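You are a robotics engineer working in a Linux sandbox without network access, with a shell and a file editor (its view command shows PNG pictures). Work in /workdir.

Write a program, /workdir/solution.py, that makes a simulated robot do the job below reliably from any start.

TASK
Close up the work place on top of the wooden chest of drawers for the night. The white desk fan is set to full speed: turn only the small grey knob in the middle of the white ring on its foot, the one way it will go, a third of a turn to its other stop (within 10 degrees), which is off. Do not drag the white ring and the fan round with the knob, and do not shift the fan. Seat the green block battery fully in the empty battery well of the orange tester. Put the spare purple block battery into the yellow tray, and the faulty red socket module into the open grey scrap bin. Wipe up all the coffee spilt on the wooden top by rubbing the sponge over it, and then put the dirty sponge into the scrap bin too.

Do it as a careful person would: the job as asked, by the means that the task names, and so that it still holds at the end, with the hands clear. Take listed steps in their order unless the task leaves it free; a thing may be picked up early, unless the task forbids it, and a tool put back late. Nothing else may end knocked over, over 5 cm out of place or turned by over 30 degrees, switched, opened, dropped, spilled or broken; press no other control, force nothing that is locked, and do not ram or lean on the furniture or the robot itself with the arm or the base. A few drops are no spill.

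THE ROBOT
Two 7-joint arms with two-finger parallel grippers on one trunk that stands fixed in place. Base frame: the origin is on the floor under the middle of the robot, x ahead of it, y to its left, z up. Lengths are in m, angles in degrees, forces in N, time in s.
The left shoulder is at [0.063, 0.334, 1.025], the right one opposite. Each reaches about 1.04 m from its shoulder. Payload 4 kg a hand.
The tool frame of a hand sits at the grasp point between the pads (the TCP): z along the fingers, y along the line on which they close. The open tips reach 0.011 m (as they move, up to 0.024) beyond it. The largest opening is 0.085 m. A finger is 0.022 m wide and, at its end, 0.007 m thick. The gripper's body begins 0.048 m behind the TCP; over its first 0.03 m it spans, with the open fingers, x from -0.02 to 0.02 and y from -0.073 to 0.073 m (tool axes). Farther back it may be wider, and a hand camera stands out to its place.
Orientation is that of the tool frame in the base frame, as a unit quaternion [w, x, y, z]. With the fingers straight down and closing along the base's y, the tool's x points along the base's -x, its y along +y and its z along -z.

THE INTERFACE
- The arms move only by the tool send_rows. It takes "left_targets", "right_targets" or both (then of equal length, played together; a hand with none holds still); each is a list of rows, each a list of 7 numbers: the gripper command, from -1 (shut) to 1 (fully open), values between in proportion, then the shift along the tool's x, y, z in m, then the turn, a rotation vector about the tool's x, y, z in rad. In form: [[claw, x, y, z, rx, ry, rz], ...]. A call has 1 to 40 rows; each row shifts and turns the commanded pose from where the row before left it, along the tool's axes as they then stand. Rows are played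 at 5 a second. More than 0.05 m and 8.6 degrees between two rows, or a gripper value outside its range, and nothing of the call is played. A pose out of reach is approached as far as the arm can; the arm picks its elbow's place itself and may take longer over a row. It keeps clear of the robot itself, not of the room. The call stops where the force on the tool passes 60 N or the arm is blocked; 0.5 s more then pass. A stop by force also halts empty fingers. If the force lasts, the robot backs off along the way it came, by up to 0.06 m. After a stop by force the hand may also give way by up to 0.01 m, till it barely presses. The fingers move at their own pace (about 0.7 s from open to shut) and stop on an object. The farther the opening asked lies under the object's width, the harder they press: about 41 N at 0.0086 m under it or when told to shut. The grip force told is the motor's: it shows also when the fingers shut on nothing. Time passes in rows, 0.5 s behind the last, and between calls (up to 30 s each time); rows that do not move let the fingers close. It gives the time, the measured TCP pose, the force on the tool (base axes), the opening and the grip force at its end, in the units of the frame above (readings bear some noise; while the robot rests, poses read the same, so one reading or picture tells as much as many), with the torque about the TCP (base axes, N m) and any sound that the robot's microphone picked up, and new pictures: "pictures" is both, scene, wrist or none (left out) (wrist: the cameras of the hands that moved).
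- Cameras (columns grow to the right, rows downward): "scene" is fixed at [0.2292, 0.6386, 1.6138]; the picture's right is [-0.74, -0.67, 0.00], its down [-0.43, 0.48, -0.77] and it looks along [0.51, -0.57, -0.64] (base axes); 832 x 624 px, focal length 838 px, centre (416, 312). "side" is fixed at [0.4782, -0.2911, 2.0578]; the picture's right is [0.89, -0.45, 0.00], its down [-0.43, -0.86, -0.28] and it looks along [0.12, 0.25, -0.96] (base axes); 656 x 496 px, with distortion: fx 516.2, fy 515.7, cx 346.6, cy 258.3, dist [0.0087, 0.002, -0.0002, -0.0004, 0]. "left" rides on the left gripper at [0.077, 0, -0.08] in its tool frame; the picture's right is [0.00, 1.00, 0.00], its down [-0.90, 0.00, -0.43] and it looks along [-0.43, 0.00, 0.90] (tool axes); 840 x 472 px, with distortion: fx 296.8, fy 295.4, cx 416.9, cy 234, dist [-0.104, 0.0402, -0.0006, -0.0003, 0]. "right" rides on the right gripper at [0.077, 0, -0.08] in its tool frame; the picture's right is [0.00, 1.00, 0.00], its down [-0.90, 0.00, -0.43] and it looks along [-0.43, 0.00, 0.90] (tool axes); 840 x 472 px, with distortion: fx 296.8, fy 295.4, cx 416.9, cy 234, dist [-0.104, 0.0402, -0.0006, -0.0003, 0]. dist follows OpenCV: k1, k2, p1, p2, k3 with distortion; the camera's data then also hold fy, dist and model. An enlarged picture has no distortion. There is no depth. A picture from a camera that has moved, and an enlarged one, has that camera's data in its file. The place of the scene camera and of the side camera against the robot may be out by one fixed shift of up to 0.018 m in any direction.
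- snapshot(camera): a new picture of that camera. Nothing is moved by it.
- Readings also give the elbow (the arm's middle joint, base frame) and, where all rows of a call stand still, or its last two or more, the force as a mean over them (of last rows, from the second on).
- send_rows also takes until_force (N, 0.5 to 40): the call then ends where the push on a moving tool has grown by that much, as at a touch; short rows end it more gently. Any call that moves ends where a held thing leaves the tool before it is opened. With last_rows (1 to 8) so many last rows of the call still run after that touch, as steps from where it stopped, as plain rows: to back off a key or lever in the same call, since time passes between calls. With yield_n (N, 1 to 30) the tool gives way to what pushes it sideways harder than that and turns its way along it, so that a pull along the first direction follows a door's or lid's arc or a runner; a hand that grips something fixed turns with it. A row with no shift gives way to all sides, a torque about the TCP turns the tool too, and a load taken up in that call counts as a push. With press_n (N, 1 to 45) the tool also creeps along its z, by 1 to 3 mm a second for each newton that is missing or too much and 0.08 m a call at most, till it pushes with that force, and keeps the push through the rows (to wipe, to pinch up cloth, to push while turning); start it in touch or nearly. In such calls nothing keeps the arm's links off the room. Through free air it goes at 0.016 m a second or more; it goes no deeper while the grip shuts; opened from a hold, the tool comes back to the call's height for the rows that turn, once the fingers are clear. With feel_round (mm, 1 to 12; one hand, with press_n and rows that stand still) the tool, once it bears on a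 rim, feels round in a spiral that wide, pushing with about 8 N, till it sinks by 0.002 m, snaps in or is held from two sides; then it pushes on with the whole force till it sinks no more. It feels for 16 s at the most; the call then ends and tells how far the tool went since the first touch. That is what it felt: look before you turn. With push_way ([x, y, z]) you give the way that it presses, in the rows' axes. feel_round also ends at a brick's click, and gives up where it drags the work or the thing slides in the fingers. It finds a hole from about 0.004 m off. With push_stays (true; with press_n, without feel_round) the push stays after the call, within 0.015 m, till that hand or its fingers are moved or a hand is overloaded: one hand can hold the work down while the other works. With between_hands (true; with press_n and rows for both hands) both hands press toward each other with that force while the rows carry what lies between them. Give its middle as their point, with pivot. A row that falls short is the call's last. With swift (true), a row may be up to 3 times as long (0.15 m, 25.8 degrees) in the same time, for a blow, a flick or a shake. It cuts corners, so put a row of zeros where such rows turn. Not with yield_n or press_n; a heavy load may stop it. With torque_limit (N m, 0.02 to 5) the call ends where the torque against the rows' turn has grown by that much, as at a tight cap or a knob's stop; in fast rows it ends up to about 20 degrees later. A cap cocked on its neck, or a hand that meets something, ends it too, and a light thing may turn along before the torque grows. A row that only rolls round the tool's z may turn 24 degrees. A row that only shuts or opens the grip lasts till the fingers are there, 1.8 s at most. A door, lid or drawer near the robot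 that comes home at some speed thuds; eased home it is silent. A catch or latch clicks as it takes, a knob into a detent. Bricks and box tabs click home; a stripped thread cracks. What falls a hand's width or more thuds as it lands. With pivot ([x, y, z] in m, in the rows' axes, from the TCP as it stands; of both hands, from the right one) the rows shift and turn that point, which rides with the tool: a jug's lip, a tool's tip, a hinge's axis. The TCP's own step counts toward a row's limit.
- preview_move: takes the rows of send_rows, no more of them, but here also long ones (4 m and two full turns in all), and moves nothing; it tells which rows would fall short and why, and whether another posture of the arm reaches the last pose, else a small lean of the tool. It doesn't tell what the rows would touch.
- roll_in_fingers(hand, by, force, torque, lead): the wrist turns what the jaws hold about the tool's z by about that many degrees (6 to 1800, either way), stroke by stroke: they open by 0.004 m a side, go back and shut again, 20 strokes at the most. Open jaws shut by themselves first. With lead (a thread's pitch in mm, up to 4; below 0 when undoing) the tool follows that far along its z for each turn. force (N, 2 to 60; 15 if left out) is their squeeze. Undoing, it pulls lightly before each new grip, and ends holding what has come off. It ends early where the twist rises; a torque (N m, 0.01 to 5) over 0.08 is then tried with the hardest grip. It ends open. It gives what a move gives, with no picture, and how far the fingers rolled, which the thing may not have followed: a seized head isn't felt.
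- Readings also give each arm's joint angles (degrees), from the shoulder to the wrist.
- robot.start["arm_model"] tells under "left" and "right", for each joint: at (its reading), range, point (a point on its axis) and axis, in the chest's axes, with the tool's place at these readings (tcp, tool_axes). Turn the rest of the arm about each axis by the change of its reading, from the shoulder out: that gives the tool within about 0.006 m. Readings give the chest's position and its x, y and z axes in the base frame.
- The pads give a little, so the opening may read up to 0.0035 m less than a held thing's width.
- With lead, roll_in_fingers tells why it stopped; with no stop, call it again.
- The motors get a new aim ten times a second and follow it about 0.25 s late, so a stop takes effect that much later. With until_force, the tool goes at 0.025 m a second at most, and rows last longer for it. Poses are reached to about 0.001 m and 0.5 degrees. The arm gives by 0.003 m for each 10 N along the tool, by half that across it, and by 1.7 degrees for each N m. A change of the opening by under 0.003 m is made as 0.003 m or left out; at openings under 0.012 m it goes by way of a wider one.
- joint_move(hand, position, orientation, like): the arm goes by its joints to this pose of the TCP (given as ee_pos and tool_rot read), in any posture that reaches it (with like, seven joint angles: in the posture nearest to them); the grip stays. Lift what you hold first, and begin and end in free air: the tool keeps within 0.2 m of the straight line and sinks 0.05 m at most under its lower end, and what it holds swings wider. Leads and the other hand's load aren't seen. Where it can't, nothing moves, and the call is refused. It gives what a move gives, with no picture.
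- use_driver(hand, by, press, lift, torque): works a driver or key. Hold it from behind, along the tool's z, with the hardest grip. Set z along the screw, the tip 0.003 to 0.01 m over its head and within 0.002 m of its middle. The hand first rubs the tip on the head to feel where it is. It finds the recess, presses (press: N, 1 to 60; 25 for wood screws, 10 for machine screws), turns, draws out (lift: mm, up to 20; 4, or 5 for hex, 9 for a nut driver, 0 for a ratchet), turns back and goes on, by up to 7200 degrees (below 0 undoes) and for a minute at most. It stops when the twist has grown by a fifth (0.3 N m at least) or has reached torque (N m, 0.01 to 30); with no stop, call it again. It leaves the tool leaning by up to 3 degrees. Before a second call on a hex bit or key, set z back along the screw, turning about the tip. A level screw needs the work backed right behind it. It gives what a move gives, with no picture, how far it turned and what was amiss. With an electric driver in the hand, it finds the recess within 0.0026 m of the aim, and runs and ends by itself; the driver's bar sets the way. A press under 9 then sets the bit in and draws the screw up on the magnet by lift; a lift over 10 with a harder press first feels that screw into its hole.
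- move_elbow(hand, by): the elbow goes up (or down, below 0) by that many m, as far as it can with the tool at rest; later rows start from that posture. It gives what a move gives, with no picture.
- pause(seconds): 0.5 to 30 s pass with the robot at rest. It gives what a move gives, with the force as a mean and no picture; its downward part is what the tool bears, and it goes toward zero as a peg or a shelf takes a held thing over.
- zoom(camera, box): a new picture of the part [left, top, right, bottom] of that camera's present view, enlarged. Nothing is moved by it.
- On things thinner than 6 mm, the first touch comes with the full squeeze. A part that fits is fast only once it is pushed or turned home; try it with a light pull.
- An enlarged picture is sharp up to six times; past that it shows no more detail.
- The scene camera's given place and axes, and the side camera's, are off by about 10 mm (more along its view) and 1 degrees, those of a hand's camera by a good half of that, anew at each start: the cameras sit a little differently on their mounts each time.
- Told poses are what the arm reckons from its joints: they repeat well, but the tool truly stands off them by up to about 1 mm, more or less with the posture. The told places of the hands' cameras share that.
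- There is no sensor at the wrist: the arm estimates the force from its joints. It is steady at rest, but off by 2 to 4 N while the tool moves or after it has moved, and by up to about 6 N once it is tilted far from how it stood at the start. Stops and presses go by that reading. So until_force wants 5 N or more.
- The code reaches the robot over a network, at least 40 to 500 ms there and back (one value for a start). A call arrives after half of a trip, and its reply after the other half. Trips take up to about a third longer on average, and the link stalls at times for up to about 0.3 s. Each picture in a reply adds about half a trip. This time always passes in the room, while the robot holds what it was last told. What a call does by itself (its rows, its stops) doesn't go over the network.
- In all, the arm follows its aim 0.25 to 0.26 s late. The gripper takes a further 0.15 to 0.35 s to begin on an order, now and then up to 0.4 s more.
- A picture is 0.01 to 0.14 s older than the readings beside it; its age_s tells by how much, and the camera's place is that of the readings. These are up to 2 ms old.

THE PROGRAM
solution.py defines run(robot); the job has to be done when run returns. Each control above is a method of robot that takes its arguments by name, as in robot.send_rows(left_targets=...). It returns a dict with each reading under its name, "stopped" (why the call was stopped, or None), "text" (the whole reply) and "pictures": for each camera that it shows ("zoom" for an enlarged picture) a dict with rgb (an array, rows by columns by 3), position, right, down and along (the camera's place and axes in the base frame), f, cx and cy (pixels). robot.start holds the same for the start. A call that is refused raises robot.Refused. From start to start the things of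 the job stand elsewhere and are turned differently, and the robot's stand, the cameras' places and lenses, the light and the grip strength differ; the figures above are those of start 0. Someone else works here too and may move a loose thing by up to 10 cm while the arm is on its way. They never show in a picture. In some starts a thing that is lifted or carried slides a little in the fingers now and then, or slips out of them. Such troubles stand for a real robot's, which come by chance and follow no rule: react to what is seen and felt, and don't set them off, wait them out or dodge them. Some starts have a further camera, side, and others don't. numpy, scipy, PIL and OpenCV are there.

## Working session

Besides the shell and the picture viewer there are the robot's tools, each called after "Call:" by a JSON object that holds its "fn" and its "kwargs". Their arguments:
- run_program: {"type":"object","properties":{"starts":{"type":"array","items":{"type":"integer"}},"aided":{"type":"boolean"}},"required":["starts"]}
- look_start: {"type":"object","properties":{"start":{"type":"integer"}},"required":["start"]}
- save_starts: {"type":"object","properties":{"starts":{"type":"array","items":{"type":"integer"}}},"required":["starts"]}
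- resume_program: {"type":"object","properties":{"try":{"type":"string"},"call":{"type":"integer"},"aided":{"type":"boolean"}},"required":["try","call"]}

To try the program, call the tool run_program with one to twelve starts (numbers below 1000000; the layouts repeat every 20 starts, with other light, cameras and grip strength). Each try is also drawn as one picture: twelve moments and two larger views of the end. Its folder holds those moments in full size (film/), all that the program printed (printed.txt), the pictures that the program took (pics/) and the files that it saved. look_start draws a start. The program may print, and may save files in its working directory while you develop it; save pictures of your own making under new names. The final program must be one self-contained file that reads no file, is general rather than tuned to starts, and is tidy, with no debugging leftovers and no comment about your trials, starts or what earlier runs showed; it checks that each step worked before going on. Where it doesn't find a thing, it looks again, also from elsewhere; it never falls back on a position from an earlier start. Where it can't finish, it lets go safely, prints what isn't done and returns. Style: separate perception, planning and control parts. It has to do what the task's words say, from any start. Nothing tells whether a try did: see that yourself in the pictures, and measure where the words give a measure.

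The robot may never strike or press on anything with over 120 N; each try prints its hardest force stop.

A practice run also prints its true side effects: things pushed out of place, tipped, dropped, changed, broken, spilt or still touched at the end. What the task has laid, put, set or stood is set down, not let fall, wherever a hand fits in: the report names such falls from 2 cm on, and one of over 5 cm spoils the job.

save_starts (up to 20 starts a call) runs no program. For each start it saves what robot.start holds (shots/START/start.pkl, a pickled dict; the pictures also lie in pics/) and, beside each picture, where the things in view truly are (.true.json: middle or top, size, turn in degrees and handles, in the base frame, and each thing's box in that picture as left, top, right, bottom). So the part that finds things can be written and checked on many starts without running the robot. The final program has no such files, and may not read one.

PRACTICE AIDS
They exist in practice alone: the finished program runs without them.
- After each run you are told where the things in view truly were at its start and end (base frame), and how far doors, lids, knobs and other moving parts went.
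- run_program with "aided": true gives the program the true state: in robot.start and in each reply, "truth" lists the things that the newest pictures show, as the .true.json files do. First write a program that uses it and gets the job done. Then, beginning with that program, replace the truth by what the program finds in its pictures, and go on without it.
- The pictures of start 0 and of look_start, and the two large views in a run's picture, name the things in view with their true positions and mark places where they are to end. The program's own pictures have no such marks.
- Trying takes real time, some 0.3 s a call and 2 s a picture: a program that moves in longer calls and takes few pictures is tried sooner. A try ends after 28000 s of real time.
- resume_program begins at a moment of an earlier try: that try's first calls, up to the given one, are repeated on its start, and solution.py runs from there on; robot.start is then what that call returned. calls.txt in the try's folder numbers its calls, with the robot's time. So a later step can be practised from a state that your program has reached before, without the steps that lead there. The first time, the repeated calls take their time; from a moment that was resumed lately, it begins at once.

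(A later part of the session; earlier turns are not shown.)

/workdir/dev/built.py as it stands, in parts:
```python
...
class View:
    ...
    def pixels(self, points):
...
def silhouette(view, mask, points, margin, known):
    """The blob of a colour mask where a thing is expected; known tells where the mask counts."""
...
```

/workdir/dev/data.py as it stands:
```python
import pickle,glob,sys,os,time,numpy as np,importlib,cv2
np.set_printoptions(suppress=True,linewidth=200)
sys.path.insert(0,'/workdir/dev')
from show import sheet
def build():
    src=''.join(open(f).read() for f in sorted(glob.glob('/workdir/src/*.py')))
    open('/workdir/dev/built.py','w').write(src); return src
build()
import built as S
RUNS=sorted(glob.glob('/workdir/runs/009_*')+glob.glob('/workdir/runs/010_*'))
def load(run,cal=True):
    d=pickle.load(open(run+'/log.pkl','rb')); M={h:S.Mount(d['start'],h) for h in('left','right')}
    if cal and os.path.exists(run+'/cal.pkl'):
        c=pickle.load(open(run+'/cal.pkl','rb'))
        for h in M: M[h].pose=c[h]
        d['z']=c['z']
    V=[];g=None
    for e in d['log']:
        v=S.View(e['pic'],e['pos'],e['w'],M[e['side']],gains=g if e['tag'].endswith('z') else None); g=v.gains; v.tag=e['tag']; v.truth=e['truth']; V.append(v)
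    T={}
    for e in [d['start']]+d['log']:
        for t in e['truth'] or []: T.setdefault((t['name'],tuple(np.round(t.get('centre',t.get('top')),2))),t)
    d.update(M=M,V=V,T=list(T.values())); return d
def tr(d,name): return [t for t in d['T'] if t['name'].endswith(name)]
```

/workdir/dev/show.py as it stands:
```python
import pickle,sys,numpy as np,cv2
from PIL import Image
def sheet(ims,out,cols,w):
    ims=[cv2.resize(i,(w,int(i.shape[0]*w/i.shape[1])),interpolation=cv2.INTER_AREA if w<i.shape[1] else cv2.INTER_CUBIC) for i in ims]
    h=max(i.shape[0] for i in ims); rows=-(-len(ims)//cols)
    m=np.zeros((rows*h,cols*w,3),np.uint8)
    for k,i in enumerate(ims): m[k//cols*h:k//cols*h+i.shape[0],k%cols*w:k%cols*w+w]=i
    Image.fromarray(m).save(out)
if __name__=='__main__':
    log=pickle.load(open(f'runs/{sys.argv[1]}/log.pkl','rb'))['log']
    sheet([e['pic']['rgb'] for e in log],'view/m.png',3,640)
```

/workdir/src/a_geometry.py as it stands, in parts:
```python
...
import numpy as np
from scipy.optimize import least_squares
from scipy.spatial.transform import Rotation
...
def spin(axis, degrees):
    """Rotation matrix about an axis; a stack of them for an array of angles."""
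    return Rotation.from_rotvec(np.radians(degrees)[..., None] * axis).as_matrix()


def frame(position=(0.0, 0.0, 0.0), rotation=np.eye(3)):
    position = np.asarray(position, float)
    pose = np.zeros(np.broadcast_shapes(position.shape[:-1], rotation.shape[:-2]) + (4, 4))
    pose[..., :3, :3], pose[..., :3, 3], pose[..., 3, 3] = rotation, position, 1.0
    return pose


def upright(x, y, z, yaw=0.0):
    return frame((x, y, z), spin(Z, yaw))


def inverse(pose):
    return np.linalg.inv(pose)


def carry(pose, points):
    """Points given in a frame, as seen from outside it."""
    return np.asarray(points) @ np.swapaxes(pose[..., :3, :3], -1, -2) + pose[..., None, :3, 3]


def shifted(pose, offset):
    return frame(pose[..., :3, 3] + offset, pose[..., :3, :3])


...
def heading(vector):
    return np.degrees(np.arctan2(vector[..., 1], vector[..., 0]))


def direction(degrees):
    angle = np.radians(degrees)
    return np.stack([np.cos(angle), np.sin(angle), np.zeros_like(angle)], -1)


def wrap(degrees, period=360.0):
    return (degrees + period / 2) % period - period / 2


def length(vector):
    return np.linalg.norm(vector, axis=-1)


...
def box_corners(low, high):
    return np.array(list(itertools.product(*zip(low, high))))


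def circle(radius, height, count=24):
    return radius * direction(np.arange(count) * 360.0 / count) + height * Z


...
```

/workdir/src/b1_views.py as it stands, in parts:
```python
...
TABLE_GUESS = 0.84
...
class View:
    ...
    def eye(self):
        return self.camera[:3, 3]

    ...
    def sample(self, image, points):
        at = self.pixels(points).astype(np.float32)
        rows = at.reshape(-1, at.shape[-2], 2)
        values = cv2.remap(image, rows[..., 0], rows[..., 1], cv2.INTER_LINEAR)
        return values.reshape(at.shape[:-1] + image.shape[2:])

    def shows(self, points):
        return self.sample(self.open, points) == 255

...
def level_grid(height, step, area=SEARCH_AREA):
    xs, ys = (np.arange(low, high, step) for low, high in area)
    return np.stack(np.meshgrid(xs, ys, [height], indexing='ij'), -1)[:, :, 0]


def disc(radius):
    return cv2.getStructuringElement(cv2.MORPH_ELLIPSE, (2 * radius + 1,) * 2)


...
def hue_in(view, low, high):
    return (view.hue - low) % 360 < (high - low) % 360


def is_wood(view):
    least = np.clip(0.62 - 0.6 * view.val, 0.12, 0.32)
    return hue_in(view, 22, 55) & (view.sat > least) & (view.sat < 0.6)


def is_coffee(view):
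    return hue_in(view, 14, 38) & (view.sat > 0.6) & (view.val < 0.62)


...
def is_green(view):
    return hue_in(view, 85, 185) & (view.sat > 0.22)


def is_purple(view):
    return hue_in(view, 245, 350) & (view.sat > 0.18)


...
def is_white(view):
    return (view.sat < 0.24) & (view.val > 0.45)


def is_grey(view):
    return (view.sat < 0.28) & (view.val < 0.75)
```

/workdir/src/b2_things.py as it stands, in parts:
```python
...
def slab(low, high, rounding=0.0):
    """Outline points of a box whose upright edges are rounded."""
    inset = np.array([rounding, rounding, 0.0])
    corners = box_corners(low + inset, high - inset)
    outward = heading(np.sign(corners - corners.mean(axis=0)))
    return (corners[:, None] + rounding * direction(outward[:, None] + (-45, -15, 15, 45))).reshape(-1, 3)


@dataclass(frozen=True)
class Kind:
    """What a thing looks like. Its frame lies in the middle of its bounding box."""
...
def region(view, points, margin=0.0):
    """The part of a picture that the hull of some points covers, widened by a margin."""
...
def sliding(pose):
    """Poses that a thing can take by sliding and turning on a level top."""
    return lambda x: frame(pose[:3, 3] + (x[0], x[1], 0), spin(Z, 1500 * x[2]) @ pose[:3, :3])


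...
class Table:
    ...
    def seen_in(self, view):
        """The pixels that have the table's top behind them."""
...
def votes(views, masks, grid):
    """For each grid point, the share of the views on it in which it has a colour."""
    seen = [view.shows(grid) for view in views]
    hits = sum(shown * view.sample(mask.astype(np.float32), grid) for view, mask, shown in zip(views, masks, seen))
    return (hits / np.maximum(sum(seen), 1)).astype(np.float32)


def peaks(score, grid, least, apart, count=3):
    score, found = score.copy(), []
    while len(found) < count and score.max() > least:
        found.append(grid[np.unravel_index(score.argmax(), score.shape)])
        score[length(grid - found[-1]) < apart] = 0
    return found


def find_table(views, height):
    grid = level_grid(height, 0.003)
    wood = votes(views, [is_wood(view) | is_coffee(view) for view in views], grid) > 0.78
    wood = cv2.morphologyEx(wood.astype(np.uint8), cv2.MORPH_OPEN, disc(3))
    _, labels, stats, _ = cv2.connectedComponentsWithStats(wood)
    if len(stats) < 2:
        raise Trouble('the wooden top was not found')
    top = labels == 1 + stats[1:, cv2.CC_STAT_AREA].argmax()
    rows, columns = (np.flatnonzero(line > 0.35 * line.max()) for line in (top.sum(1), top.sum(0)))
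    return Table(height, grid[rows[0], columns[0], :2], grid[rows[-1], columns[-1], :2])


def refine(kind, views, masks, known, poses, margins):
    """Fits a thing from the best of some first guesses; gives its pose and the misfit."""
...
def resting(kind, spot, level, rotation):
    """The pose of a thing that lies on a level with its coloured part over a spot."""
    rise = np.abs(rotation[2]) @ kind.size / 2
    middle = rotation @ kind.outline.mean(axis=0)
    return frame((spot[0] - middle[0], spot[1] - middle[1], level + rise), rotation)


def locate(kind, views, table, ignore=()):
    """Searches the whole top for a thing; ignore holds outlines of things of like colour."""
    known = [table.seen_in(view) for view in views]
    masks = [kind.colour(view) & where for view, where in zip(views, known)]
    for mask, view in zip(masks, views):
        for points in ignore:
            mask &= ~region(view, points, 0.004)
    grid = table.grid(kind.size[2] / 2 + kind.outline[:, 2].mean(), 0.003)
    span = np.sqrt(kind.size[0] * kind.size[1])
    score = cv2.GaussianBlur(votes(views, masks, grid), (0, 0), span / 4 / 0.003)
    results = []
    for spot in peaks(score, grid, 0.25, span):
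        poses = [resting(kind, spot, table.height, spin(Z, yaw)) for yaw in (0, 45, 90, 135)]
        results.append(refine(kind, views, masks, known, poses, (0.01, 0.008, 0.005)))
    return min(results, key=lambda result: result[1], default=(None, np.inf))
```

View /workdir/view/m.png

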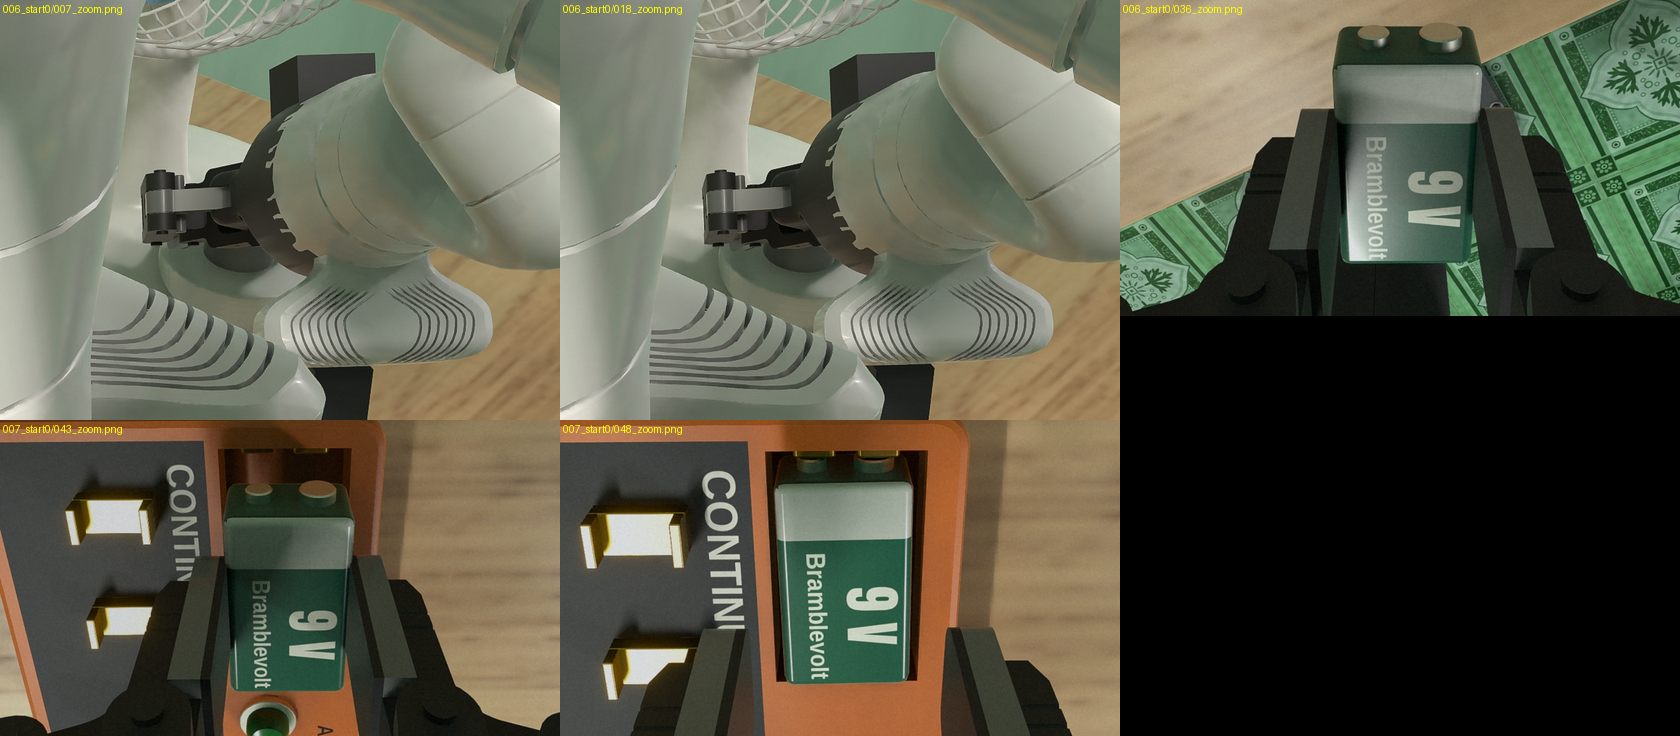

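```bash
cd /workdir; python3 - <<'E'
s=open('src/b2_things.py').read()
a=s.index("@dataclass(frozen=True)\nclass Kind"); b=s.index("@dataclass\nclass Silhouette")
s=s[:a]+'''def rectangle(low, high, height):
    """The four edges of a level rectangle."""
    corners = box_corners((*low, height), (*high, height))[[0, 2, 6, 4]]
    return np.stack([corners, np.roll(corners, -1, axis=0)], 1)


@dataclass(frozen=True, eq=False)
class Kind:
    """What a thing looks like. Its frame lies in the middle of its bounding box."""
    name: str
    size: tuple
    colour: object
    outline: np.ndarray
    tolerance: float = 0.003


def with_label(colour):
    """A battery's colour together with the white print that lies beside it."""
    def mask(view):
        coloured = colour(view)
        apart = cv2.distanceTransform((~coloured).astype(np.uint8), cv2.DIST_L2, 3)
        beside = apart < 0.012 * view.focal[0] / (view.eye[2] - TABLE_GUESS)
        return coloured | beside & (view.sat < 0.22)
    return mask


BATTERY_SIZE = (0.048, 0.026, 0.017)
BATTERY_BODY = slab((-0.0215, -0.013, -0.0085), (0.024, 0.013, 0.0085), 0.0015)
BATTERY_EDGES = np.vstack([rectangle((-0.021, -0.0127), (0.0237, 0.0127), 0.0083),
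                           [[(-0.0103, -0.012, 0.0085), (-0.0103, 0.012, 0.0085)]]])
GREEN = Kind('green battery', BATTERY_SIZE, with_label(is_green), BATTERY_BODY)
PURPLE = Kind('purple battery', BATTERY_SIZE, with_label(is_purple), BATTERY_BODY)
MODULE = Kind('red module', (0.045, 0.022, 0.019), is_red,
              slab((-0.0225, -0.011, -0.0095), (0.0225, 0.011, 0.007), 0.003))
SPONGE = Kind('sponge', (0.09, 0.06, 0.032), is_green,
              slab((-0.045, -0.03, 0.008), (0.045, 0.03, 0.016), 0.008), 0.004)
TRAY = Kind('tray', (0.12, 0.09, 0.016), is_yellow,
            slab((-0.06, -0.045, -0.008), (0.06, 0.045, 0.008), 0.008), 0.004)
TESTER = Kind('tester', (0.13, 0.096, 0.035), is_orange,
              slab((-0.065, -0.048, -0.0175), (0.065, 0.048, 0.0175), 0.005), 0.004)
BIN = Kind('scrap bin', (0.15, 0.235, 0.125), is_grey,
           np.vstack([slab((-0.075, -0.1175, 0.06), (0.075, 0.1175, 0.0625), 0.002),
                      slab((-0.069, -0.111, -0.06), (0.069, 0.111, 0.0), 0.004)]), 0.008)
BIN_RIM = rectangle((-0.074, -0.1165), (0.074, 0.1165), 0.0625)[:3]
WELL = frame((-0.031, 0.025, 0.011))
WELL_RIM = rectangle((-0.057, 0.01), (-0.005, 0.04), 0.0175)
PANEL_RIM = rectangle((-0.06, -0.043), (0.06, 0.006), 0.0178)
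KNOB_RADIUS, KNOB_HEIGHT, FOOT_RADIUS, KNOB_TO_FOOT = 0.0165, 0.036, 0.095, 0.05
KNOB_OUTLINE = np.vstack([circle(KNOB_RADIUS, 0.0), circle(KNOB_RADIUS, 0.0135),
                          slab((-0.0165, -0.004, 0.014), (0.0165, 0.004, 0.0255), 0.001)])


'''+s[b:]
s=s.replace('''    wood = cv2.morphologyEx(wood.astype(np.uint8), cv2.MORPH_OPEN, disc(3))''','''    wood = cv2.morphologyEx(wood.astype(np.uint8), cv2.MORPH_OPEN, disc(2))''')
s=s.replace('''    rows, columns = (np.flatnonzero(line > 0.35 * line.max()) for line in (top.sum(1), top.sum(0)))
    return Table(height, grid[rows[0], columns[0], :2], grid[rows[-1], columns[-1], :2])
''','''    front = np.argmax(top.sum(1) > 0.7 * top.sum(1).max())
    rows, columns = (np.flatnonzero(line > 0.1 * line.max()) for line in (top.sum(1), top.sum(0)))
    return Table(height, grid[front, columns[0], :2], grid[rows[-1], columns[-1], :2])
''')
s=s.replace('''@dataclass
class Table:''','''def snap(views, edges, place, span):
    """The pose place(x), with x within a span, that lays a model's edges on colour steps.

    Also gives how well they fit, from 0 to 1.
    """
    shares = np.linspace(0.06, 0.94, 24).reshape(3, 8, 1)
    pieces = np.vstack([start + shares * (end - start) for start, end in edges])
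    trials = np.array(list(itertools.product(np.linspace(-1, 1, 21), repeat=3)))
    centre, span, quality = np.zeros(3), np.array(span), 0.0
    for _ in range(2):
        points = carry(place(centre), pieces)
        middle = points.mean(axis=1)
        moves = np.array([carry(place(centre + step), pieces.mean(axis=1)) - middle for step in np.diag(span)])
        score, count = np.zeros(len(trials)), 0
        for view in views:
            normal = np.cross(points[:, -1] - points[:, 0], middle - view.eye)
            normal /= length(normal)[:, None]
            slopes = np.einsum('kpi,pi->pk', moves, normal)
            offsets = np.linspace(-1, 1, 81) * max(np.abs(slopes).sum(axis=1).max(), 0.003)
            across = points[:, :, None] + offsets[:, None] * normal[:, None, None]
            shown = view.shows(across).all(axis=1)
            profile = np.log(view.sample(view.colour, across) + 25).mean(axis=1)
            steps = length(gaussian_filter1d(profile, 1.5, axis=1, order=1)) * minimum_filter1d(shown, 7)
            steps /= steps.max(axis=1, keepdims=True) + 0.008
            for step, slope in zip(steps[shown[:, 40]], slopes[shown[:, 40]]):
                score += np.sqrt(np.interp(trials @ slope, offsets, step))
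                count += 1
        if count < len(pieces) / 3:
            return place(centre), 0.0
        centre, span = centre + trials[score.argmax()] * span, span / 5
        quality = (score.max() / count) ** 2
    return place(centre), quality


@dataclass
class Table:''')
a=s.index("def locate(kind")
s=s[:a]+'''def closest(views, point, count):
    """The views that show a point largest."""
    showing = [view for view in views if view.shows(point[None])[0]]
    return sorted(showing, key=lambda view: length(view.eye - point) / view.focal[0])[:count]


def marked_end(pose, views, mask, patch):
    """Turns a pose half round if a mark lies at its other end."""
    def share(candidate):
        points = carry(candidate, patch)[:, None]
        return votes(views, [mask(view) for view in views], points).mean()
    return max(pose, frame(pose[:3, 3], spin(Z, 180.0) @ pose[:3, :3]), key=share)


def sharpen(kind, pose, views):
    """Tells a thing's two ends apart and sets it on its edges where that matters."""
    views = closest(views, pose[:3, 3], 3)
    if kind is TESTER:
        pose = marked_end(pose, views, is_black, box_corners((-0.05, -0.035, 0.0175), (0.05, -0.03, 0.0175)))
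        return snap(views, np.vstack([WELL_RIM, PANEL_RIM]), sliding(pose), (0.003, 0.003, 0.002))[0]
    if kind is BIN:
        ends = pose, pose @ upright(0, 0, 0, 180)
        return max((snap(views, BIN_RIM, sliding(end), (0.014, 0.014, 0.004)) for end in ends),
                   key=lambda result: result[1])[0]
    if kind.size is BATTERY_SIZE and pose[2, 2] > 0.9:
        body = pose @ frame((0.00125, 0, 0))
        band = slab((-0.02, -0.009, 0.0085), (-0.014, 0.009, 0.0085), 0.002)
        pose = marked_end(body, views, lambda view: view.val * (1 - view.sat), band) @ frame((-0.00125, 0, 0))
        return snap(views, BATTERY_EDGES, sliding(pose), (0.003, 0.003, 0.004))[0]
    return pose


def locate(kind, views, table, ignore=(), near=None):
    """Finds a thing on the top, or near a place; ignore holds outlines of things of like colour."""
    known = [table.seen_in(view) | (kind is BIN) for view in views]
    masks = [kind.colour(view) & where for view, where in zip(views, known)]
    for mask, view in zip(masks, views):
        for points in ignore:
            mask &= ~region(view, points, 0.004)
    grid = table.grid(kind.size[2] / 2 + kind.outline[:, 2].mean(), 0.003)
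    span = np.sqrt(kind.size[0] * kind.size[1])
    score = cv2.GaussianBlur(votes(views, masks, grid), (0, 0), span / 4 / 0.003)
    if near is not None:
        score[length(grid - near) > 0.16] = 0
    results = []
    for spot in peaks(score, grid, 0.25, span):
        poses = [resting(kind, spot, table.height, spin(Z, yaw)) for yaw in (0, 45, 90, 135)]
        results.append(refine(kind, views, masks, known, poses, (0.01, 0.008, 0.005)))
    pose, misfit = min(results, key=lambda result: result[1], default=(None, np.inf))
    LAST[0] = misfit
    return sharpen(kind, pose, views) if misfit < kind.tolerance else None
LAST = [0]


# ---- The fan, the coffee and what else is in the way ----

def knob_mask(view, pose):
    """What is clearly darker than the white ring around the knob."""
    ring = view.sample(view.val, carry(pose, circle(0.031, 0.0)))
    knob = view.sample(view.val, carry(pose, circle(0.008, 0.014)))
    return view.val < (np.median(ring) + np.median(knob)) / 2


def fit_knob(views, pose):
    """The knob's frame, with x along its fin, from a guess of its place."""
    views = closest(views, pose[:3, 3], 3)
    poses = [frame(pose[:3, 3], spin(Z, yaw)) for yaw in (0, 45, 90, 135)]
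    kind = Kind('knob', (), None, KNOB_OUTLINE)
    pose, misfit = refine(kind, views, [knob_mask(view, pose) for view in views],
                          [True] * len(views), poses, (0.005, 0.003))
    LAST[0] = misfit
    return pose if misfit < 0.002 else None


def find_fan(views, table):
    """The fan's frame: under its knob, with x from the knob to the middle of the foot."""
    grid = table.grid(KNOB_HEIGHT + 0.01, 0.003)
    dull = [view.sat < 0.24 for view in views]
    share = votes(views, dull, grid)
    light = votes(views, [view.val * mask for view, mask in zip(views, dull)], grid)
    around = cv2.erode(cv2.blur(light, (3, 3)), disc(11) & ~np.pad(disc(10), 1))
    score = (around - cv2.blur(light, (5, 5))) * (cv2.erode(share, disc(9)) > 0.7)
    for spot in peaks(score, grid, 0.04, 0.05):
        knob = fit_knob(views, upright(spot[0], spot[1], table.height + KNOB_HEIGHT))
        if knob is None:
            continue
        under = np.append(knob[:2, 3], table.height)
        ways = np.arange(0.0, 360.0, 1.0)
        rims = under + KNOB_TO_FOOT * direction(ways)[:, None] + 0.008 * Z
        white = [is_white(view) for view in views]
        inside, outside = (votes(views, white, rims + circle(FOOT_RADIUS + margin, 0.0, 60)).mean(axis=1)
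                           for margin in (-0.005, 0.005))
        return frame(under, spin(Z, ways[gaussian_filter1d(inside - outside, 3, mode='wrap').argmax()]))
    return None


def knob_angle(knob, fan):
    """How far the knob has still to turn, counter-clockwise, till its fin points at off."""
    return float(wrap(heading(fan[:, 0]) - heading(knob[:, 0]) - 60.0, 180.0) + 60.0)


def cover(cells, height):
    """The smallest upright box around some points on the table: its frame and its size."""
    (x, y), (long, wide), yaw = cv2.minAreaRect(cells[:, :2].astype(np.float32))
    return upright(x, y, cells[0, 2] + height / 2, yaw), (long + 0.004, wide + 0.004, height)


def within(pose, size, points, margin=0.0):
    """Which points lie over the footprint of a box."""
    return (np.abs(carry(inverse(pose), points)[..., :2]) < np.array(size[:2]) / 2 + margin).all(axis=-1)


def blobs(mask, grid, least_area):
    count, labels = cv2.connectedComponents(mask.astype(np.uint8))
    cell = length(grid[1, 0] - grid[0, 0]) ** 2
    return [cells for cells in (grid[labels == k] for k in range(1, count)) if len(cells) * cell > least_area]


def find_clutter(views, table, footprints):
    """Boxes over the large flat things on the top that the job leaves alone."""
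    grid = table.grid(0.0, 0.003)
    covered = votes(views, [~(is_wood(view) | is_coffee(view)) for view in views], grid) > 0.85
    covered &= ((grid[..., :2] > table.low + 0.01) & (grid[..., :2] < table.high - 0.01)).all(axis=-1)
    for pose, size, margin in footprints:
        covered &= ~within(pose, size, grid, margin)
    covered = cv2.morphologyEx(covered.astype(np.uint8), cv2.MORPH_OPEN, disc(1))
    return [cover(cells, 0.022) for cells in blobs(covered, grid, 0.006)]


def find_tray_contents(views, tray):
    """Boxes over what already lies in the tray."""
    grid = carry(tray, level_grid(-0.004, 0.001, ((-0.05, 0.05), (-0.036, 0.036))))
    views = closest(views, tray[:3, 3], 3)
    other = votes(views, [(view.sat < 0.62) for view in views], grid) > 0.6
    other = cv2.morphologyEx(other.astype(np.uint8), cv2.MORPH_CLOSE, disc(3))
    return [cover(cells - 0.002 * Z, 0.006) for cells in blobs(other, grid, 2e-5)]


def find_coffee(views, table, ignore):
    """The points of the top that are wet with coffee; ignore holds outlines of things."""
    grid = table.grid(0.0, 0.002)
    wet, seen = 0, 0
    for view in views:
        clear = np.ones(view.open.shape, bool)
        for points in ignore:
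            clear &= ~region(view, points, 0.003)
        shown = view.shows(grid) & (view.sample(clear.astype(np.uint8), grid) > 0)
        shown = shown / length(grid - view.eye) ** 2
        wet, seen = wet + shown * view.sample(is_coffee(view).astype(np.float32), grid), seen + shown
    on_top = ((grid[..., :2] > table.low + 0.004) & (grid[..., :2] < table.high - 0.004)).all(axis=-1)
    return np.vstack([np.zeros((0, 3))] + blobs((wet > 0.5 * seen) & on_top, grid, 1.5e-5))
'''
open('src/b2_things.py','w').write(s)
s=open('src/a_geometry.py').read()
s=s.replace("from scipy.optimize","from scipy.ndimage import gaussian_filter1d, minimum_filter1d\nfrom scipy.optimize")
open('src/a_geometry.py','w').write(s)
s=open('src/b1_views.py').read()
s=s.replace("    return (view.sat < 0.28) & (view.val < 0.75)","    wall = hue_in(view, 80, 150) & (view.sat > 0.11) & (view.val > 0.33)\n    return (view.sat < 0.3) & (view.val < 0.75) & ~wall")
s=s.replace("hue_in(view, 85, 185) & (view.sat > 0.22)","hue_in(view, 70, 185) & (view.sat > 0.22)").replace("hue_in(view, 245, 350) & (view.sat > 0.18)","hue_in(view, 245, 358) & (view.sat > 0.18) & (view.sat < 0.62 + (view.hue < 330))")
open('src/b1_views.py','w').write(s)
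E
cat > dev/t4.py <<'E'
from data import *
def err(pose,ts,per=180):
    if pose is None: return 'none'
    t=min(ts,key=lambda t:np.linalg.norm(t['centre']-pose[:3,3]))
    y=t.get('yaw'); 
    if y is None: c=np.array(t['corners']); e=c[1]-c[0]; e2=c[2]-c[1]; y=S.heading(e if S.length(e)>S.length(e2) else e2)
    e=(pose[:3,3]-t['centre'])*1000
    return f"{e[0]:4.1f} {e[1]:4.1f} {S.wrap(S.heading(pose[:,0])-y,per):4.1f}"
if __name__=='__main__':
  for r in RUNS:
    d=load(r); V=[v for v in d['V'] if v.tag=='s']; t=time.time(); T=S.find_table(V,d['z']); o=[]; P={}
    for k,n in((S.SPONGE,'sponge'),(S.TESTER,'tester'),(S.TRAY,'tray'),(S.BIN,'bin'),(S.MODULE,'module'),(S.PURPLE,'battery'),(S.GREEN,'battery')):
        p=S.locate(k,V,T,[S.carry(P['sponge'],S.SPONGE.outline)] if k is S.GREEN else []); P[n]=p
        o.append(f"{err(p,[t for t in tr(d,n) if 'centre' in t],360 if n in('tester','bin','battery') else 180)} ({S.LAST[0]*1000:.1f})")
    print(r[-3:],np.round(T.low,2),np.round(T.high,2),round(time.time()-t),'|'.join(o))
    fan=S.find_fan(V,T); K=np.array(tr(d,'dial')[0]['centre']); o=[]
    if fan is not None:
        o=[np.round((fan[:2,3]-K[:2])*1000,1),round(S.heading(fan[:,0])),round(S.LAST[0]*1000,1)]
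        for tag in('knob','knobz','kgripz','knob2z'):
            vs=[v for v in d['V'] if v.tag==tag]
            k=S.fit_knob(vs,S.shifted(fan,S.KNOB_HEIGHT*S.Z))
            o+=['|',None] if k is None else ['|',np.round((k[:2,3]-K[:2])*1000,1),round(S.knob_angle(k,fan)),round(S.LAST[0]*1000,1)]
    print('    fan',*o)
E
cd dev; python3 t4.py
```

```text
101 [ 0.54 -0.64] [0.99 0.56] 2  1.1  0.4  0.0 (1.4)|-0.5 -0.0  0.5 (1.3)| 0.1 -0.5  0.3 (2.3)| 1.0 -1.3  0.0 (1.3)|-0.6 -0.0  0.0 (1.0)|-1.0  0.0  0.4 (1.7)|-1.1  0.6  0.7 (1.8)
    fan [ 0.4 -0.3] -6 1.0 | [-3.3 -1.2] 119 0.8 | [-3.2 -0.8] 129 0.8 | None | [-3.  -0.3] 6 0.8
102 [ 0.59 -0.6 ] [1.04 0.6 ] 2  1.2 -0.6 -0.2 (1.3)|-0.1 -1.3  0.8 (1.3)| 0.2 -0.4  0.3 (1.6)| 1.0 -0.6 -0.2 (1.6)|-0.8 -0.3 -0.8 (0.9)|-0.8  0.2  0.8 (1.7)|-0.2  0.1 -0.4 (1.5)
    fan [ 1.1 -1.3] -7 0.7 | [-1.9 -2.4] 131 0.7 | [-2.1 -2.4] 131 0.7 | None | [-2.6 -1.6] 8 1.0
103 [ 0.54 -0.6 ] [0.99 0.6 ] 2  0.7  0.2 -0.7 (1.6)|-0.2 -0.0  0.4 (1.6)| 0.5 -0.2  0.0 (1.5)| 1.6  0.5 -0.7 (1.5)| 0.4 -0.7  0.2 (1.6)|-1.0  0.5 -0.5 (2.0)|-0.7  0.3 -0.4 (1.3)
    fan [-0.1 -0.5] -10 0.8 | [-1.8 -0.2] 123 0.7 | [-1.7 -0.4] 120 0.8 | [-2.9  0.2] 144 1.8 | [-1.8 -1. ] 0 0.8
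104 [ 0.54 -0.6 ] [0.99 0.6 ] 2  0.9 -0.9 -0.6 (0.8)|-0.8 -0.6  0.6 (1.5)|-1.4 -0.5  0.2 (1.8)|-3.1 -1.4 -0.3 (2.1)|-1.3 -0.6 -0.8 (0.9)|-1.6 -0.5 -1.5 (1.5)|-75.9 741.0 -161.9 (1.2)
    fan [-0.5 -0.7] -12 1.2 | [-2.7 -1.4] 118 0.8 | [-2.3 -1.8] 118 0.8 | [-4.4  0.6] 131 1.5 | [-2.8 -1.7] 0 0.9
105 [ 0.54 -0.54] [0.99 0.65] 2  0.6 -0.4 -1.6 (1.2)| 1.7 -0.6  0.5 (1.9)| 0.6 -0.5 -0.1 (1.3)|-0.3 -3.2  0.1 (1.9)| 0.1 -0.9  0.1 (1.2)|-0.9  0.2  0.4 (1.5)|-3.2 692.5 38.1 (1.7)
    fan [1.8 0.2] -9 1.9 | [-0.4 -1.1] 120 0.8 | [-0.4 -1.2] 123 0.8 | None | [ 0.  -1.3] 5 0.9
106 [ 0.59 -0.6 ] [1.05 0.6 ] 2  0.5  0.6  1.6 (1.3)| 0.3 -0.9  0.6 (1.3)| 1.6 -0.6  0.2 (1.0)| 2.2  1.5 -0.3 (1.9)|-0.1 -1.1  2.2 (1.6)|-0.4 -0.4  1.3 (1.5)|-0.9 -0.3  0.3 (1.8)
    fan [ 0.7 -1.5] -6 1.1 | [-1.7 -1.4] 129 0.8 | [-1.5 -1.7] 129 0.7 | None | [-1.5 -1.7] 3 0.8
108 [ 0.54 -0.6 ] [0.99 0.63] 2  1.1 -2.5  0.5 (2.2)| 0.6 -0.4  0.7 (1.5)| 0.4 -0.3  0.1 (1.4)|-0.3 -2.1  0.2 (1.8)| 0.2 -0.6 -0.1 (1.2)|-1.0  0.2 -0.3 (1.8)|-0.3  0.3  0.4 (1.6)
    fan [ 0.7 -0.4] -11 1.2 | [-0.  -1.8] 121 0.7 | [-0.2 -1.7] 122 0.8 | [-0.2  1.9] 104 1.7 | [-0.8 -2. ] -1 0.8
109 [ 0.54 -0.55] [0.99 0.65] 2  1.9  0.5 -0.0 (1.4)| 1.2 -1.5  0.9 (1.3)| 1.7 -0.5  0.1 (0.9)| 2.2  0.1  0.2 (1.4)|-0.6  0.4  0.5 (0.7)| 0.6 -0.2 -0.7 (1.8)| 1.6 -1.1 -1.7 (2.5)
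    fan [ 1.9 -1.9] -7 1.3 | [-0.8 -1.7] 127 0.6 | [-0.8 -2.1] 127 0.7 | [-2.4 -0.4] 122 1.5 | [-0.9 -2.1] 1 0.8
110 [ 0.59 -0.6 ] [1.04 0.6 ] 2  1.4  0.5  0.1 (1.3)| 0.1 -0.1  0.8 (1.5)| 1.1  0.3  0.1 (1.0)| 1.3  1.6  0.1 (1.1)| 0.6  0.3  0.4 (1.2)| 0.6  0.7  1.1 (1.9)| 0.1 -0.1 -0.3 (1.7)
    fan [ 1.3 -0.5] -7 1.0 | [-0.7 -1.6] 124 0.7 | [-0.5 -1.8] 124 0.7 | None | [-1.5 -2.1] 2 0.9
114 [ 0.59 -0.6 ] [1.04 0.6 ] 2 -0.3  0.2 -0.3 (1.4)|-0.2 -0.8  0.5 (1.6)| 0.8 -1.2  0.2 (1.1)| 0.3 -3.8 -0.8 (1.5)|-0.3 -1.1  1.0 (1.4)|-1.5 -0.0  0.4 (1.8)|-1.2  1.2 -0.5 (1.8)
    fan [ 0.3 -1.1] -5 1.2 | [-1.9 -1.7] 128 0.8 | [-1.4 -2.3] 124 0.7 | [-4.1  0.9] 138 1.5 | [-1.8 -2.1] 6 0.9
115 [ 0.54 -0.6 ] [0.99 0.61] 2 -1.3  2.0  1.4 (1.5)| 0.1 -0.3  0.9 (1.3)| 0.6  1.4  0.2 (1.1)| 1.5  1.7 -0.5 (1.5)|-1.8  1.5  1.3 (1.5)| 0.2  0.5  0.0 (1.7)|-143.1 757.2 -92.3 (1.1)
    fan [ 1.9 -0.3] -15 1.2 | [-1.7 -1. ] 117 0.7 | [-1.4 -1.4] 115 0.7 | None | [-1.9 -0.9] 10 0.8
116 [ 0.54 -0.6 ] [0.99 0.63] 2  0.1 -0.7 -0.6 (1.5)|-0.0 -0.4  0.5 (1.5)|-0.2 -0.3 -0.1 (1.1)| 0.9 -2.4  0.1 (1.5)|-0.1 -0.2  1.0 (1.8)|-1.2  0.1  0.2 (1.6)|-0.3  1.0  0.3 (1.7)
    fan [-0.  -0.1] -9 0.7 | [-1.2 -1.1] 121 0.7 | [-1.4 -1.3] 121 0.8 | None | [-1.3 -1.2] 7 0.8
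118 [ 0.54 -0.65] [0.99 0.65] 2  0.2 -0.2  1.5 (2.0)| 0.1 -0.9  0.4 (1.5)| 1.3 -1.6 -0.3 (1.4)| 1.3 -1.6 -0.4 (2.0)| 0.1 -1.9 -1.0 (1.3)|-0.9 -0.8  1.3 (1.9)|none (inf)
    fan [ 0.1 -2.4] -9 1.1 | [-1.7 -3.2] 125 0.7 | [-1.7 -3.5] 126 0.7 | [-2.8 -0.2] 138 1.7 | [-1.2 -2.9] 3 0.7
119 [ 0.54 -0.64] [0.99 0.56] 2 -0.5 -0.1  0.9 (1.6)| 0.4 -0.1  0.6 (1.6)|-0.4 -0.5  0.4 (1.3)|-1.1 -2.7 -0.1 (1.9)|-0.7 -0.1  0.7 (1.6)|-0.5  0.3 -1.0 (2.4)|-0.5  1.0  0.9 (1.3)
    fan [0.6 1.1] -8 1.2 | [-2.2 -1.3] 119 0.9 | [-2.4 -1.6] 127 0.9 | [-1.9  3. ] 119 1.7 | [-2.4 -1.1] 1 0.8
```

```bash
cd /workdir/dev; cat > t6.py <<'E'
from data import *
from scipy.optimize import least_squares
D=[]
for r in RUNS[2:]:
    d=load(r); K=np.array(tr(d,'dial')[0]['centre']); k=S.upright(K[0],K[1]-.001,0.876); parts=[]
    for v in d['V']:
        if v.tag in('knobz','knob2z') and not(r.endswith('115') and '2' in v.tag) or v.tag=='s' and S.length(v.eye-K)<0.4 and v.shows(K[None])[0]:
            p=k@S.upright(0,0,0,-15 if '2' in v.tag else -135)
            s=S.silhouette(v,S.knob_mask(v,p),S.carry(p,S.KNOB_OUTLINE),0.005,True)
            if s: parts.append((p,s,1 if v.tag!='s' else .4))
    D.append((d,parts))
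def shape(q): return np.vstack([S.circle(q[0],q[1]),S.circle(q[2],q[3]),S.slab((-q[4],-q[5],q[3]),(q[7],q[5],q[6]),0.001)])
q0=np.array([.0165,0,.0165,.0135,.0165,.004,.0255,.0165])
def res(x):
    o=shape(x[:8]); return np.concatenate([w*s.misfit(S.carry(S.shifted(p,(*x[8+2*i:10+2*i],0)),o)) for i,(d,P) in enumerate(D) for p,s,w in P])
x=least_squares(res,np.r_[q0,np.zeros(2*len(D))],x_scale=.001,loss='soft_l1',f_scale=.0004,max_nfev=20); print(np.round(x.x[:8]*1000,1),np.round(x.x[8:].reshape(-1,2).T*1000,1),np.abs(x.fun).mean())
ims=[]
for i,(d,P) in list(enumerate(D))[:3]:
  for p,s,w in P:
    if w<1: continue
    v=s.view; im=v.rgb.copy(); p=S.shifted(p,(*x.x[8+2*i:10+2*i],0))
    for u in v.pixels(S.carry(p,shape(x.x[:8]))): cv2.circle(im,tuple(np.round(u*8).astype(int)),8,(255,0,0),-1,cv2.LINE_AA,3)
    fan=S.frame(p[:3,3]*[1,1,0]+[0,0,.84],S.spin(S.Z,-15.))
    for u in v.pixels(S.carry(fan,S.circle(.095,.008,90)+[.05,0,0])): cv2.circle(im,tuple(np.round(u*8).astype(int)),8,(0,0,255),-1,cv2.LINE_AA,3)
    ims.append(im[:,100:740])
sheet(ims,'../view/m.png',3,640)
E
python3 t6.py
```

```text
[17.2 -0.4 17.6  9.8 15.8  4.2 23.3 15.3] [[ 0.6 -0.4  1.8  1.2  1.9  1.3  1.8  1.   1.2  0.7  1.9  0.8]
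 [ 0.1 -0.7 -0.1 -0.7 -0.9 -1.  -0.9 -1.2 -0.1 -0.3 -2.8 -0.6]] 0.00041030938721854665
```

View /workdir/view/m.png

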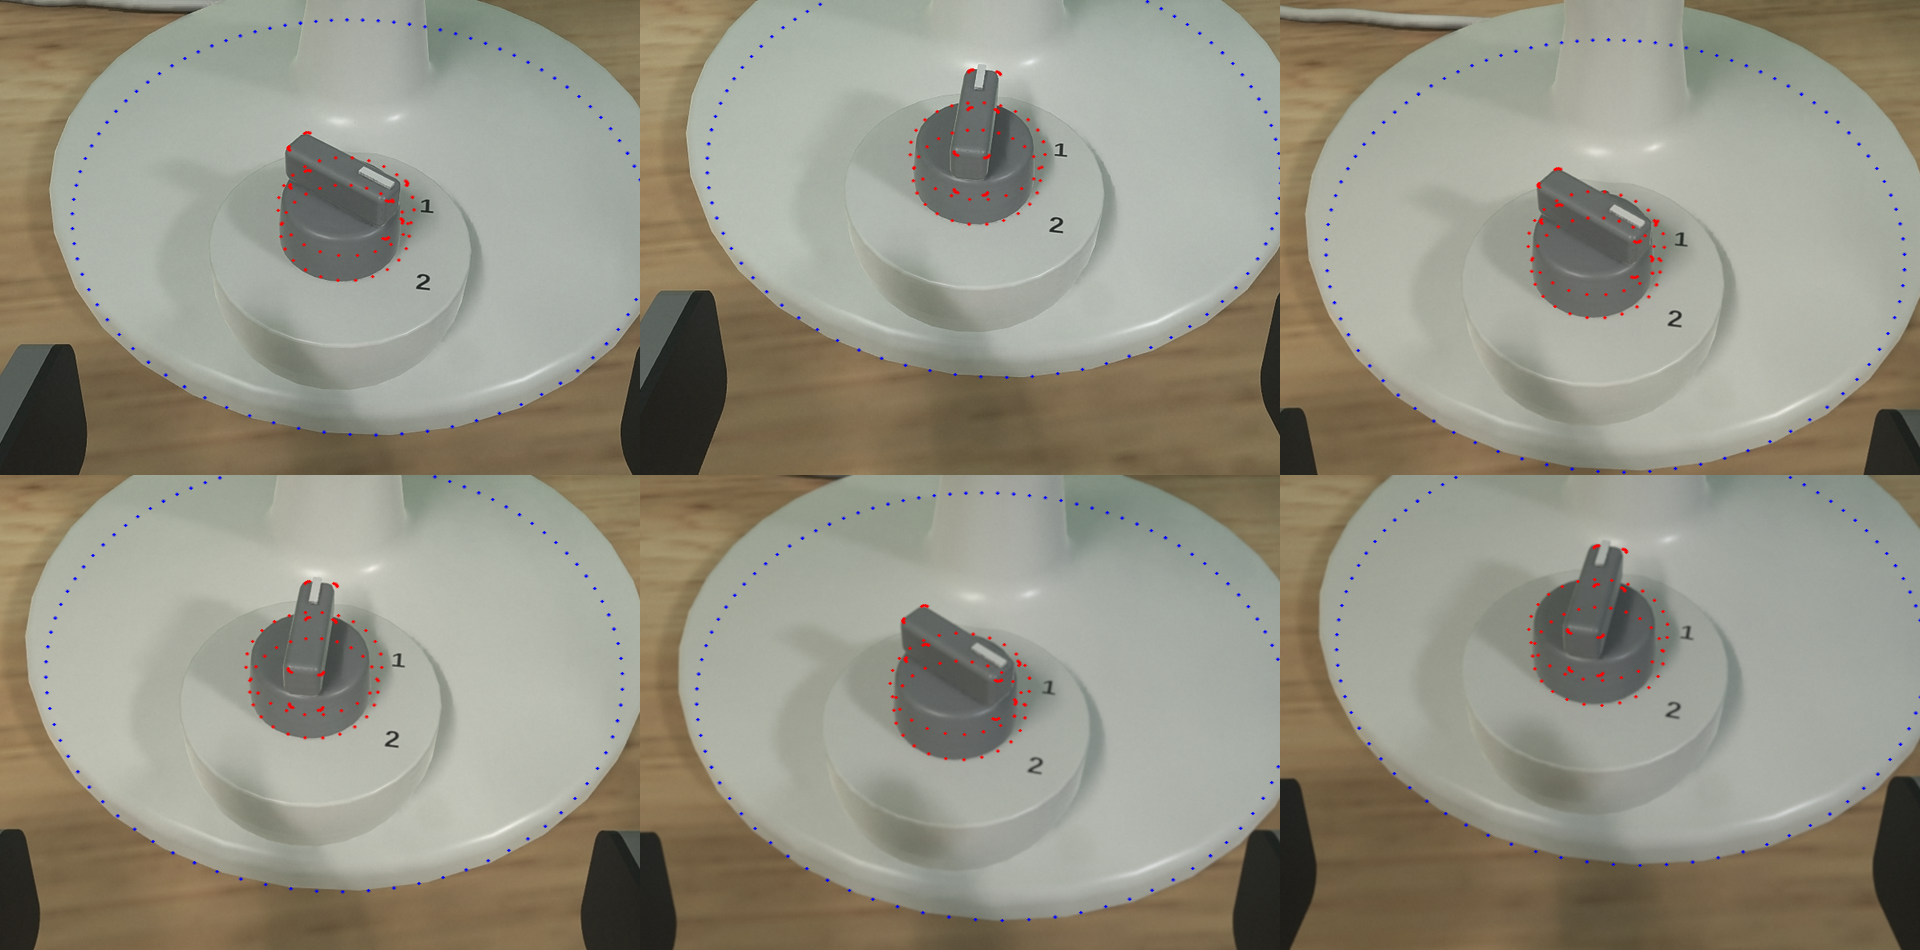

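```bash
cd /workdir; python3 - <<'E'
s=open('src/b2_things.py').read()
a=s.index("def rectangle(low"); b=s.index("@dataclass(frozen=True, eq=False)")
s=s[:a]+'''def line(start, end):
    """An edge of a model, as three short pieces of eight points each."""
    return np.linspace(start, end, 28)[2:-2].reshape(3, 8, 3)


def rectangle(low, high, height):
    corners = box_corners((*low, height), (*high, height))[[0, 2, 6, 4]]
    return np.vstack([line(a, b) for a, b in zip(corners, np.roll(corners, -1, axis=0))])


def ring(radius, height):
    return circle(radius, height, 128).reshape(16, 8, 3)


'''+s[b:]
s=s.replace("[[(-0.0103, -0.012, 0.0085), (-0.0103, 0.012, 0.0085)]]])","line((-0.0103, -0.012, 0.0085), (-0.0103, 0.012, 0.0085))])")
s=s.replace("0.0625)[:3]","0.0625)[:9]")
s=s.replace('''    shares = np.linspace(0.06, 0.94, 24).reshape(3, 8, 1)
    pieces = np.vstack([start + shares * (end - start) for start, end in edges])
''','').replace("def snap(views, edges, place, span)","def snap(views, pieces, place, span)")
a=s.index("KNOB_RADIUS, KNOB_HEIGHT"); b=s.index("@dataclass\nclass Silhouette")
s=s[:a]+'''KNOB_RADIUS, KNOB_HEIGHT, FOOT_RADIUS, KNOB_TO_FOOT = 0.016, 0.036, 0.1, 0.055
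KNOB_EDGES = np.vstack([ring(KNOB_RADIUS, 0.0), ring(KNOB_RADIUS, 0.011),
                        rectangle((-0.0155, -0.004), (0.0155, 0.004), 0.0235)])


'''+s[b:]
a=s.index("def knob_mask"); b=s.index("def find_fan")
s=s[:a]+'''def fit_knob(views, place):
    """The knob's frame, with x along its fin, from a guess of its place."""
    views = closest(views, place, 2)
    pose, quality = max((snap(views, KNOB_EDGES, sliding(upright(*place, yaw)), (0.005, 0.005, 0.008))
                         for yaw in range(0, 180, 20)), key=lambda result: result[1])
    LAST[0] = quality/1000
    return pose if quality > 0.2 else None


'''+s[b:]
s=s.replace("knob = fit_knob(views, upright(spot[0], spot[1], table.height + KNOB_HEIGHT))","knob = fit_knob(views, np.append(spot[:2], table.height + KNOB_HEIGHT))")
open('src/b2_things.py','w').write(s)
E
cat > dev/t7.py <<'E'
from data import *
def tune(name,edges,q,cases,span,steps=(.001,.0004)):
    q=np.array(q,float)
    def f(q): return np.mean([S.snap(vs,edges(q),S.sliding(p),span)[1] for vs,p in cases])
    best=f(q)
    for st in steps:
        for i in range(len(q)):
            for sg in(1,-1):
                moved=False
                while True:
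                    t=q.copy(); t[i]+=sg*st; v=f(t)
                    if v>best: best,q,moved=v,t,True
                    else: break
                if moved: break
    E=np.array([[*((r:=S.snap(vs,edges(q),S.sliding(p),span))[0]-p)[:2,3]*1000,S.wrap(S.heading(r[0][:,0])-S.heading(p[:,0])),r[1]] for vs,p in cases])
    print(name,np.round(q*1000,1),round(best,3),'mean',np.round(E.mean(0),2),'sd',np.round(E.std(0),2)); return q,E
if __name__=='__main__':
  D=[load(r) for r in RUNS[2:10]]
  C=[]
  for d in D:
    K=np.array(tr(d,'dial')[0]['centre'])
    for v in d['V']:
        if v.tag in('knobz','knob2z'): C.append(([v],S.upright(K[0],K[1],d['z']+.036,-15 if '2' in v.tag else -135)))
  q,E=tune('knob',lambda q:np.vstack([S.ring(q[0],0.),S.ring(q[1],q[2]),S.rectangle((-q[3],-q[4]),(q[3],q[4]),q[5])]),[.016,.016,.011,.0155,.004,.0235],C,(.003,.003,.004)); print(np.round(E.T,1))
  C=[(S.closest([v for v in d['V'] if v.tag=='s'],np.array(tr(d,'tester')[0]['centre']),2),S.upright(*tr(d,'tester')[0]['centre'][:2],d['z']+.0175,180)) for d in D]
  q,E=tune('tester',lambda q:np.vstack([S.WELL_RIM,S.rectangle(q[:2],q[2:4],0.0178)]),[-.06,-.043,.06,.006],C,(.003,.003,.002)); print(np.round(E.T,1))
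  q,E=tune('well',lambda q:S.rectangle((-.031-q[0],.025-q[1]),(-.031+q[0],.025+q[1]),.0175),[.026,.015],C,(.003,.003,.002)); print(np.round(E.T,1))
E
cd dev; time python3 t7.py
```

```text
knob [17.  16.  11.  15.5  4.6 23.5] 0.341 mean [ 0.59 -1.12  1.31  0.34] sd [0.8  0.49 1.26 0.02]
[[-0.1  0.2 -0.9 -1.   1.4  1.9  0.4  0.5  1.7  1.1  1.   1.3  1.1  0.4  0.2  0.1]
 [ 0.1 -0.5 -1.2 -1.1 -0.6 -0.4 -1.3 -1.2 -1.4 -1.5 -1.5 -1.2 -1.2 -1.5 -1.7 -1.6]
 [ 1.3  0.7  1.8  1.2  3.2 -1.1  1.3  0.8  3.   0.8 -0.2 -0.1  0.6  3.   3.4  1.2]
 [ 0.3  0.3  0.3  0.3  0.4  0.3  0.4  0.4  0.4  0.3  0.3  0.3  0.4  0.3  0.4  0.4]]
tester [-58.6 -42.6  60.4   6.4] 0.727 mean [ 0.77 -0.25  0.12  0.73] sd [0.74 0.44 0.06 0.03]
[[ 0.4 -0.5  2.   0.7  1.   1.6  0.7  0.2]
 [ 0.3 -0.3 -0.2 -0.5  0.1 -1.1  0.3 -0.5]
 [ 0.   0.2  0.1  0.1  0.2  0.1  0.2  0.1]
 [ 0.8  0.7  0.7  0.8  0.7  0.7  0.7  0.7]]
well [25.6 14.6] 0.795 mean [ 0.8  -0.02 -0.05  0.8 ] sd [0.75 0.43 0.14 0.03]
[[ 0.3 -0.4  2.2  0.8  0.9  1.7  0.6  0.4]
 [ 0.4 -0.1  0.1 -0.4  0.2 -0.9  0.5 -0.1]
 [ 0.   0.1 -0.2 -0.1  0.1 -0.1  0.  -0.3]
 [ 0.8  0.8  0.8  0.8  0.8  0.7  0.8  0.8]]
real	0m9.665s
user	0m9.085s
sys	0m1.048s
```

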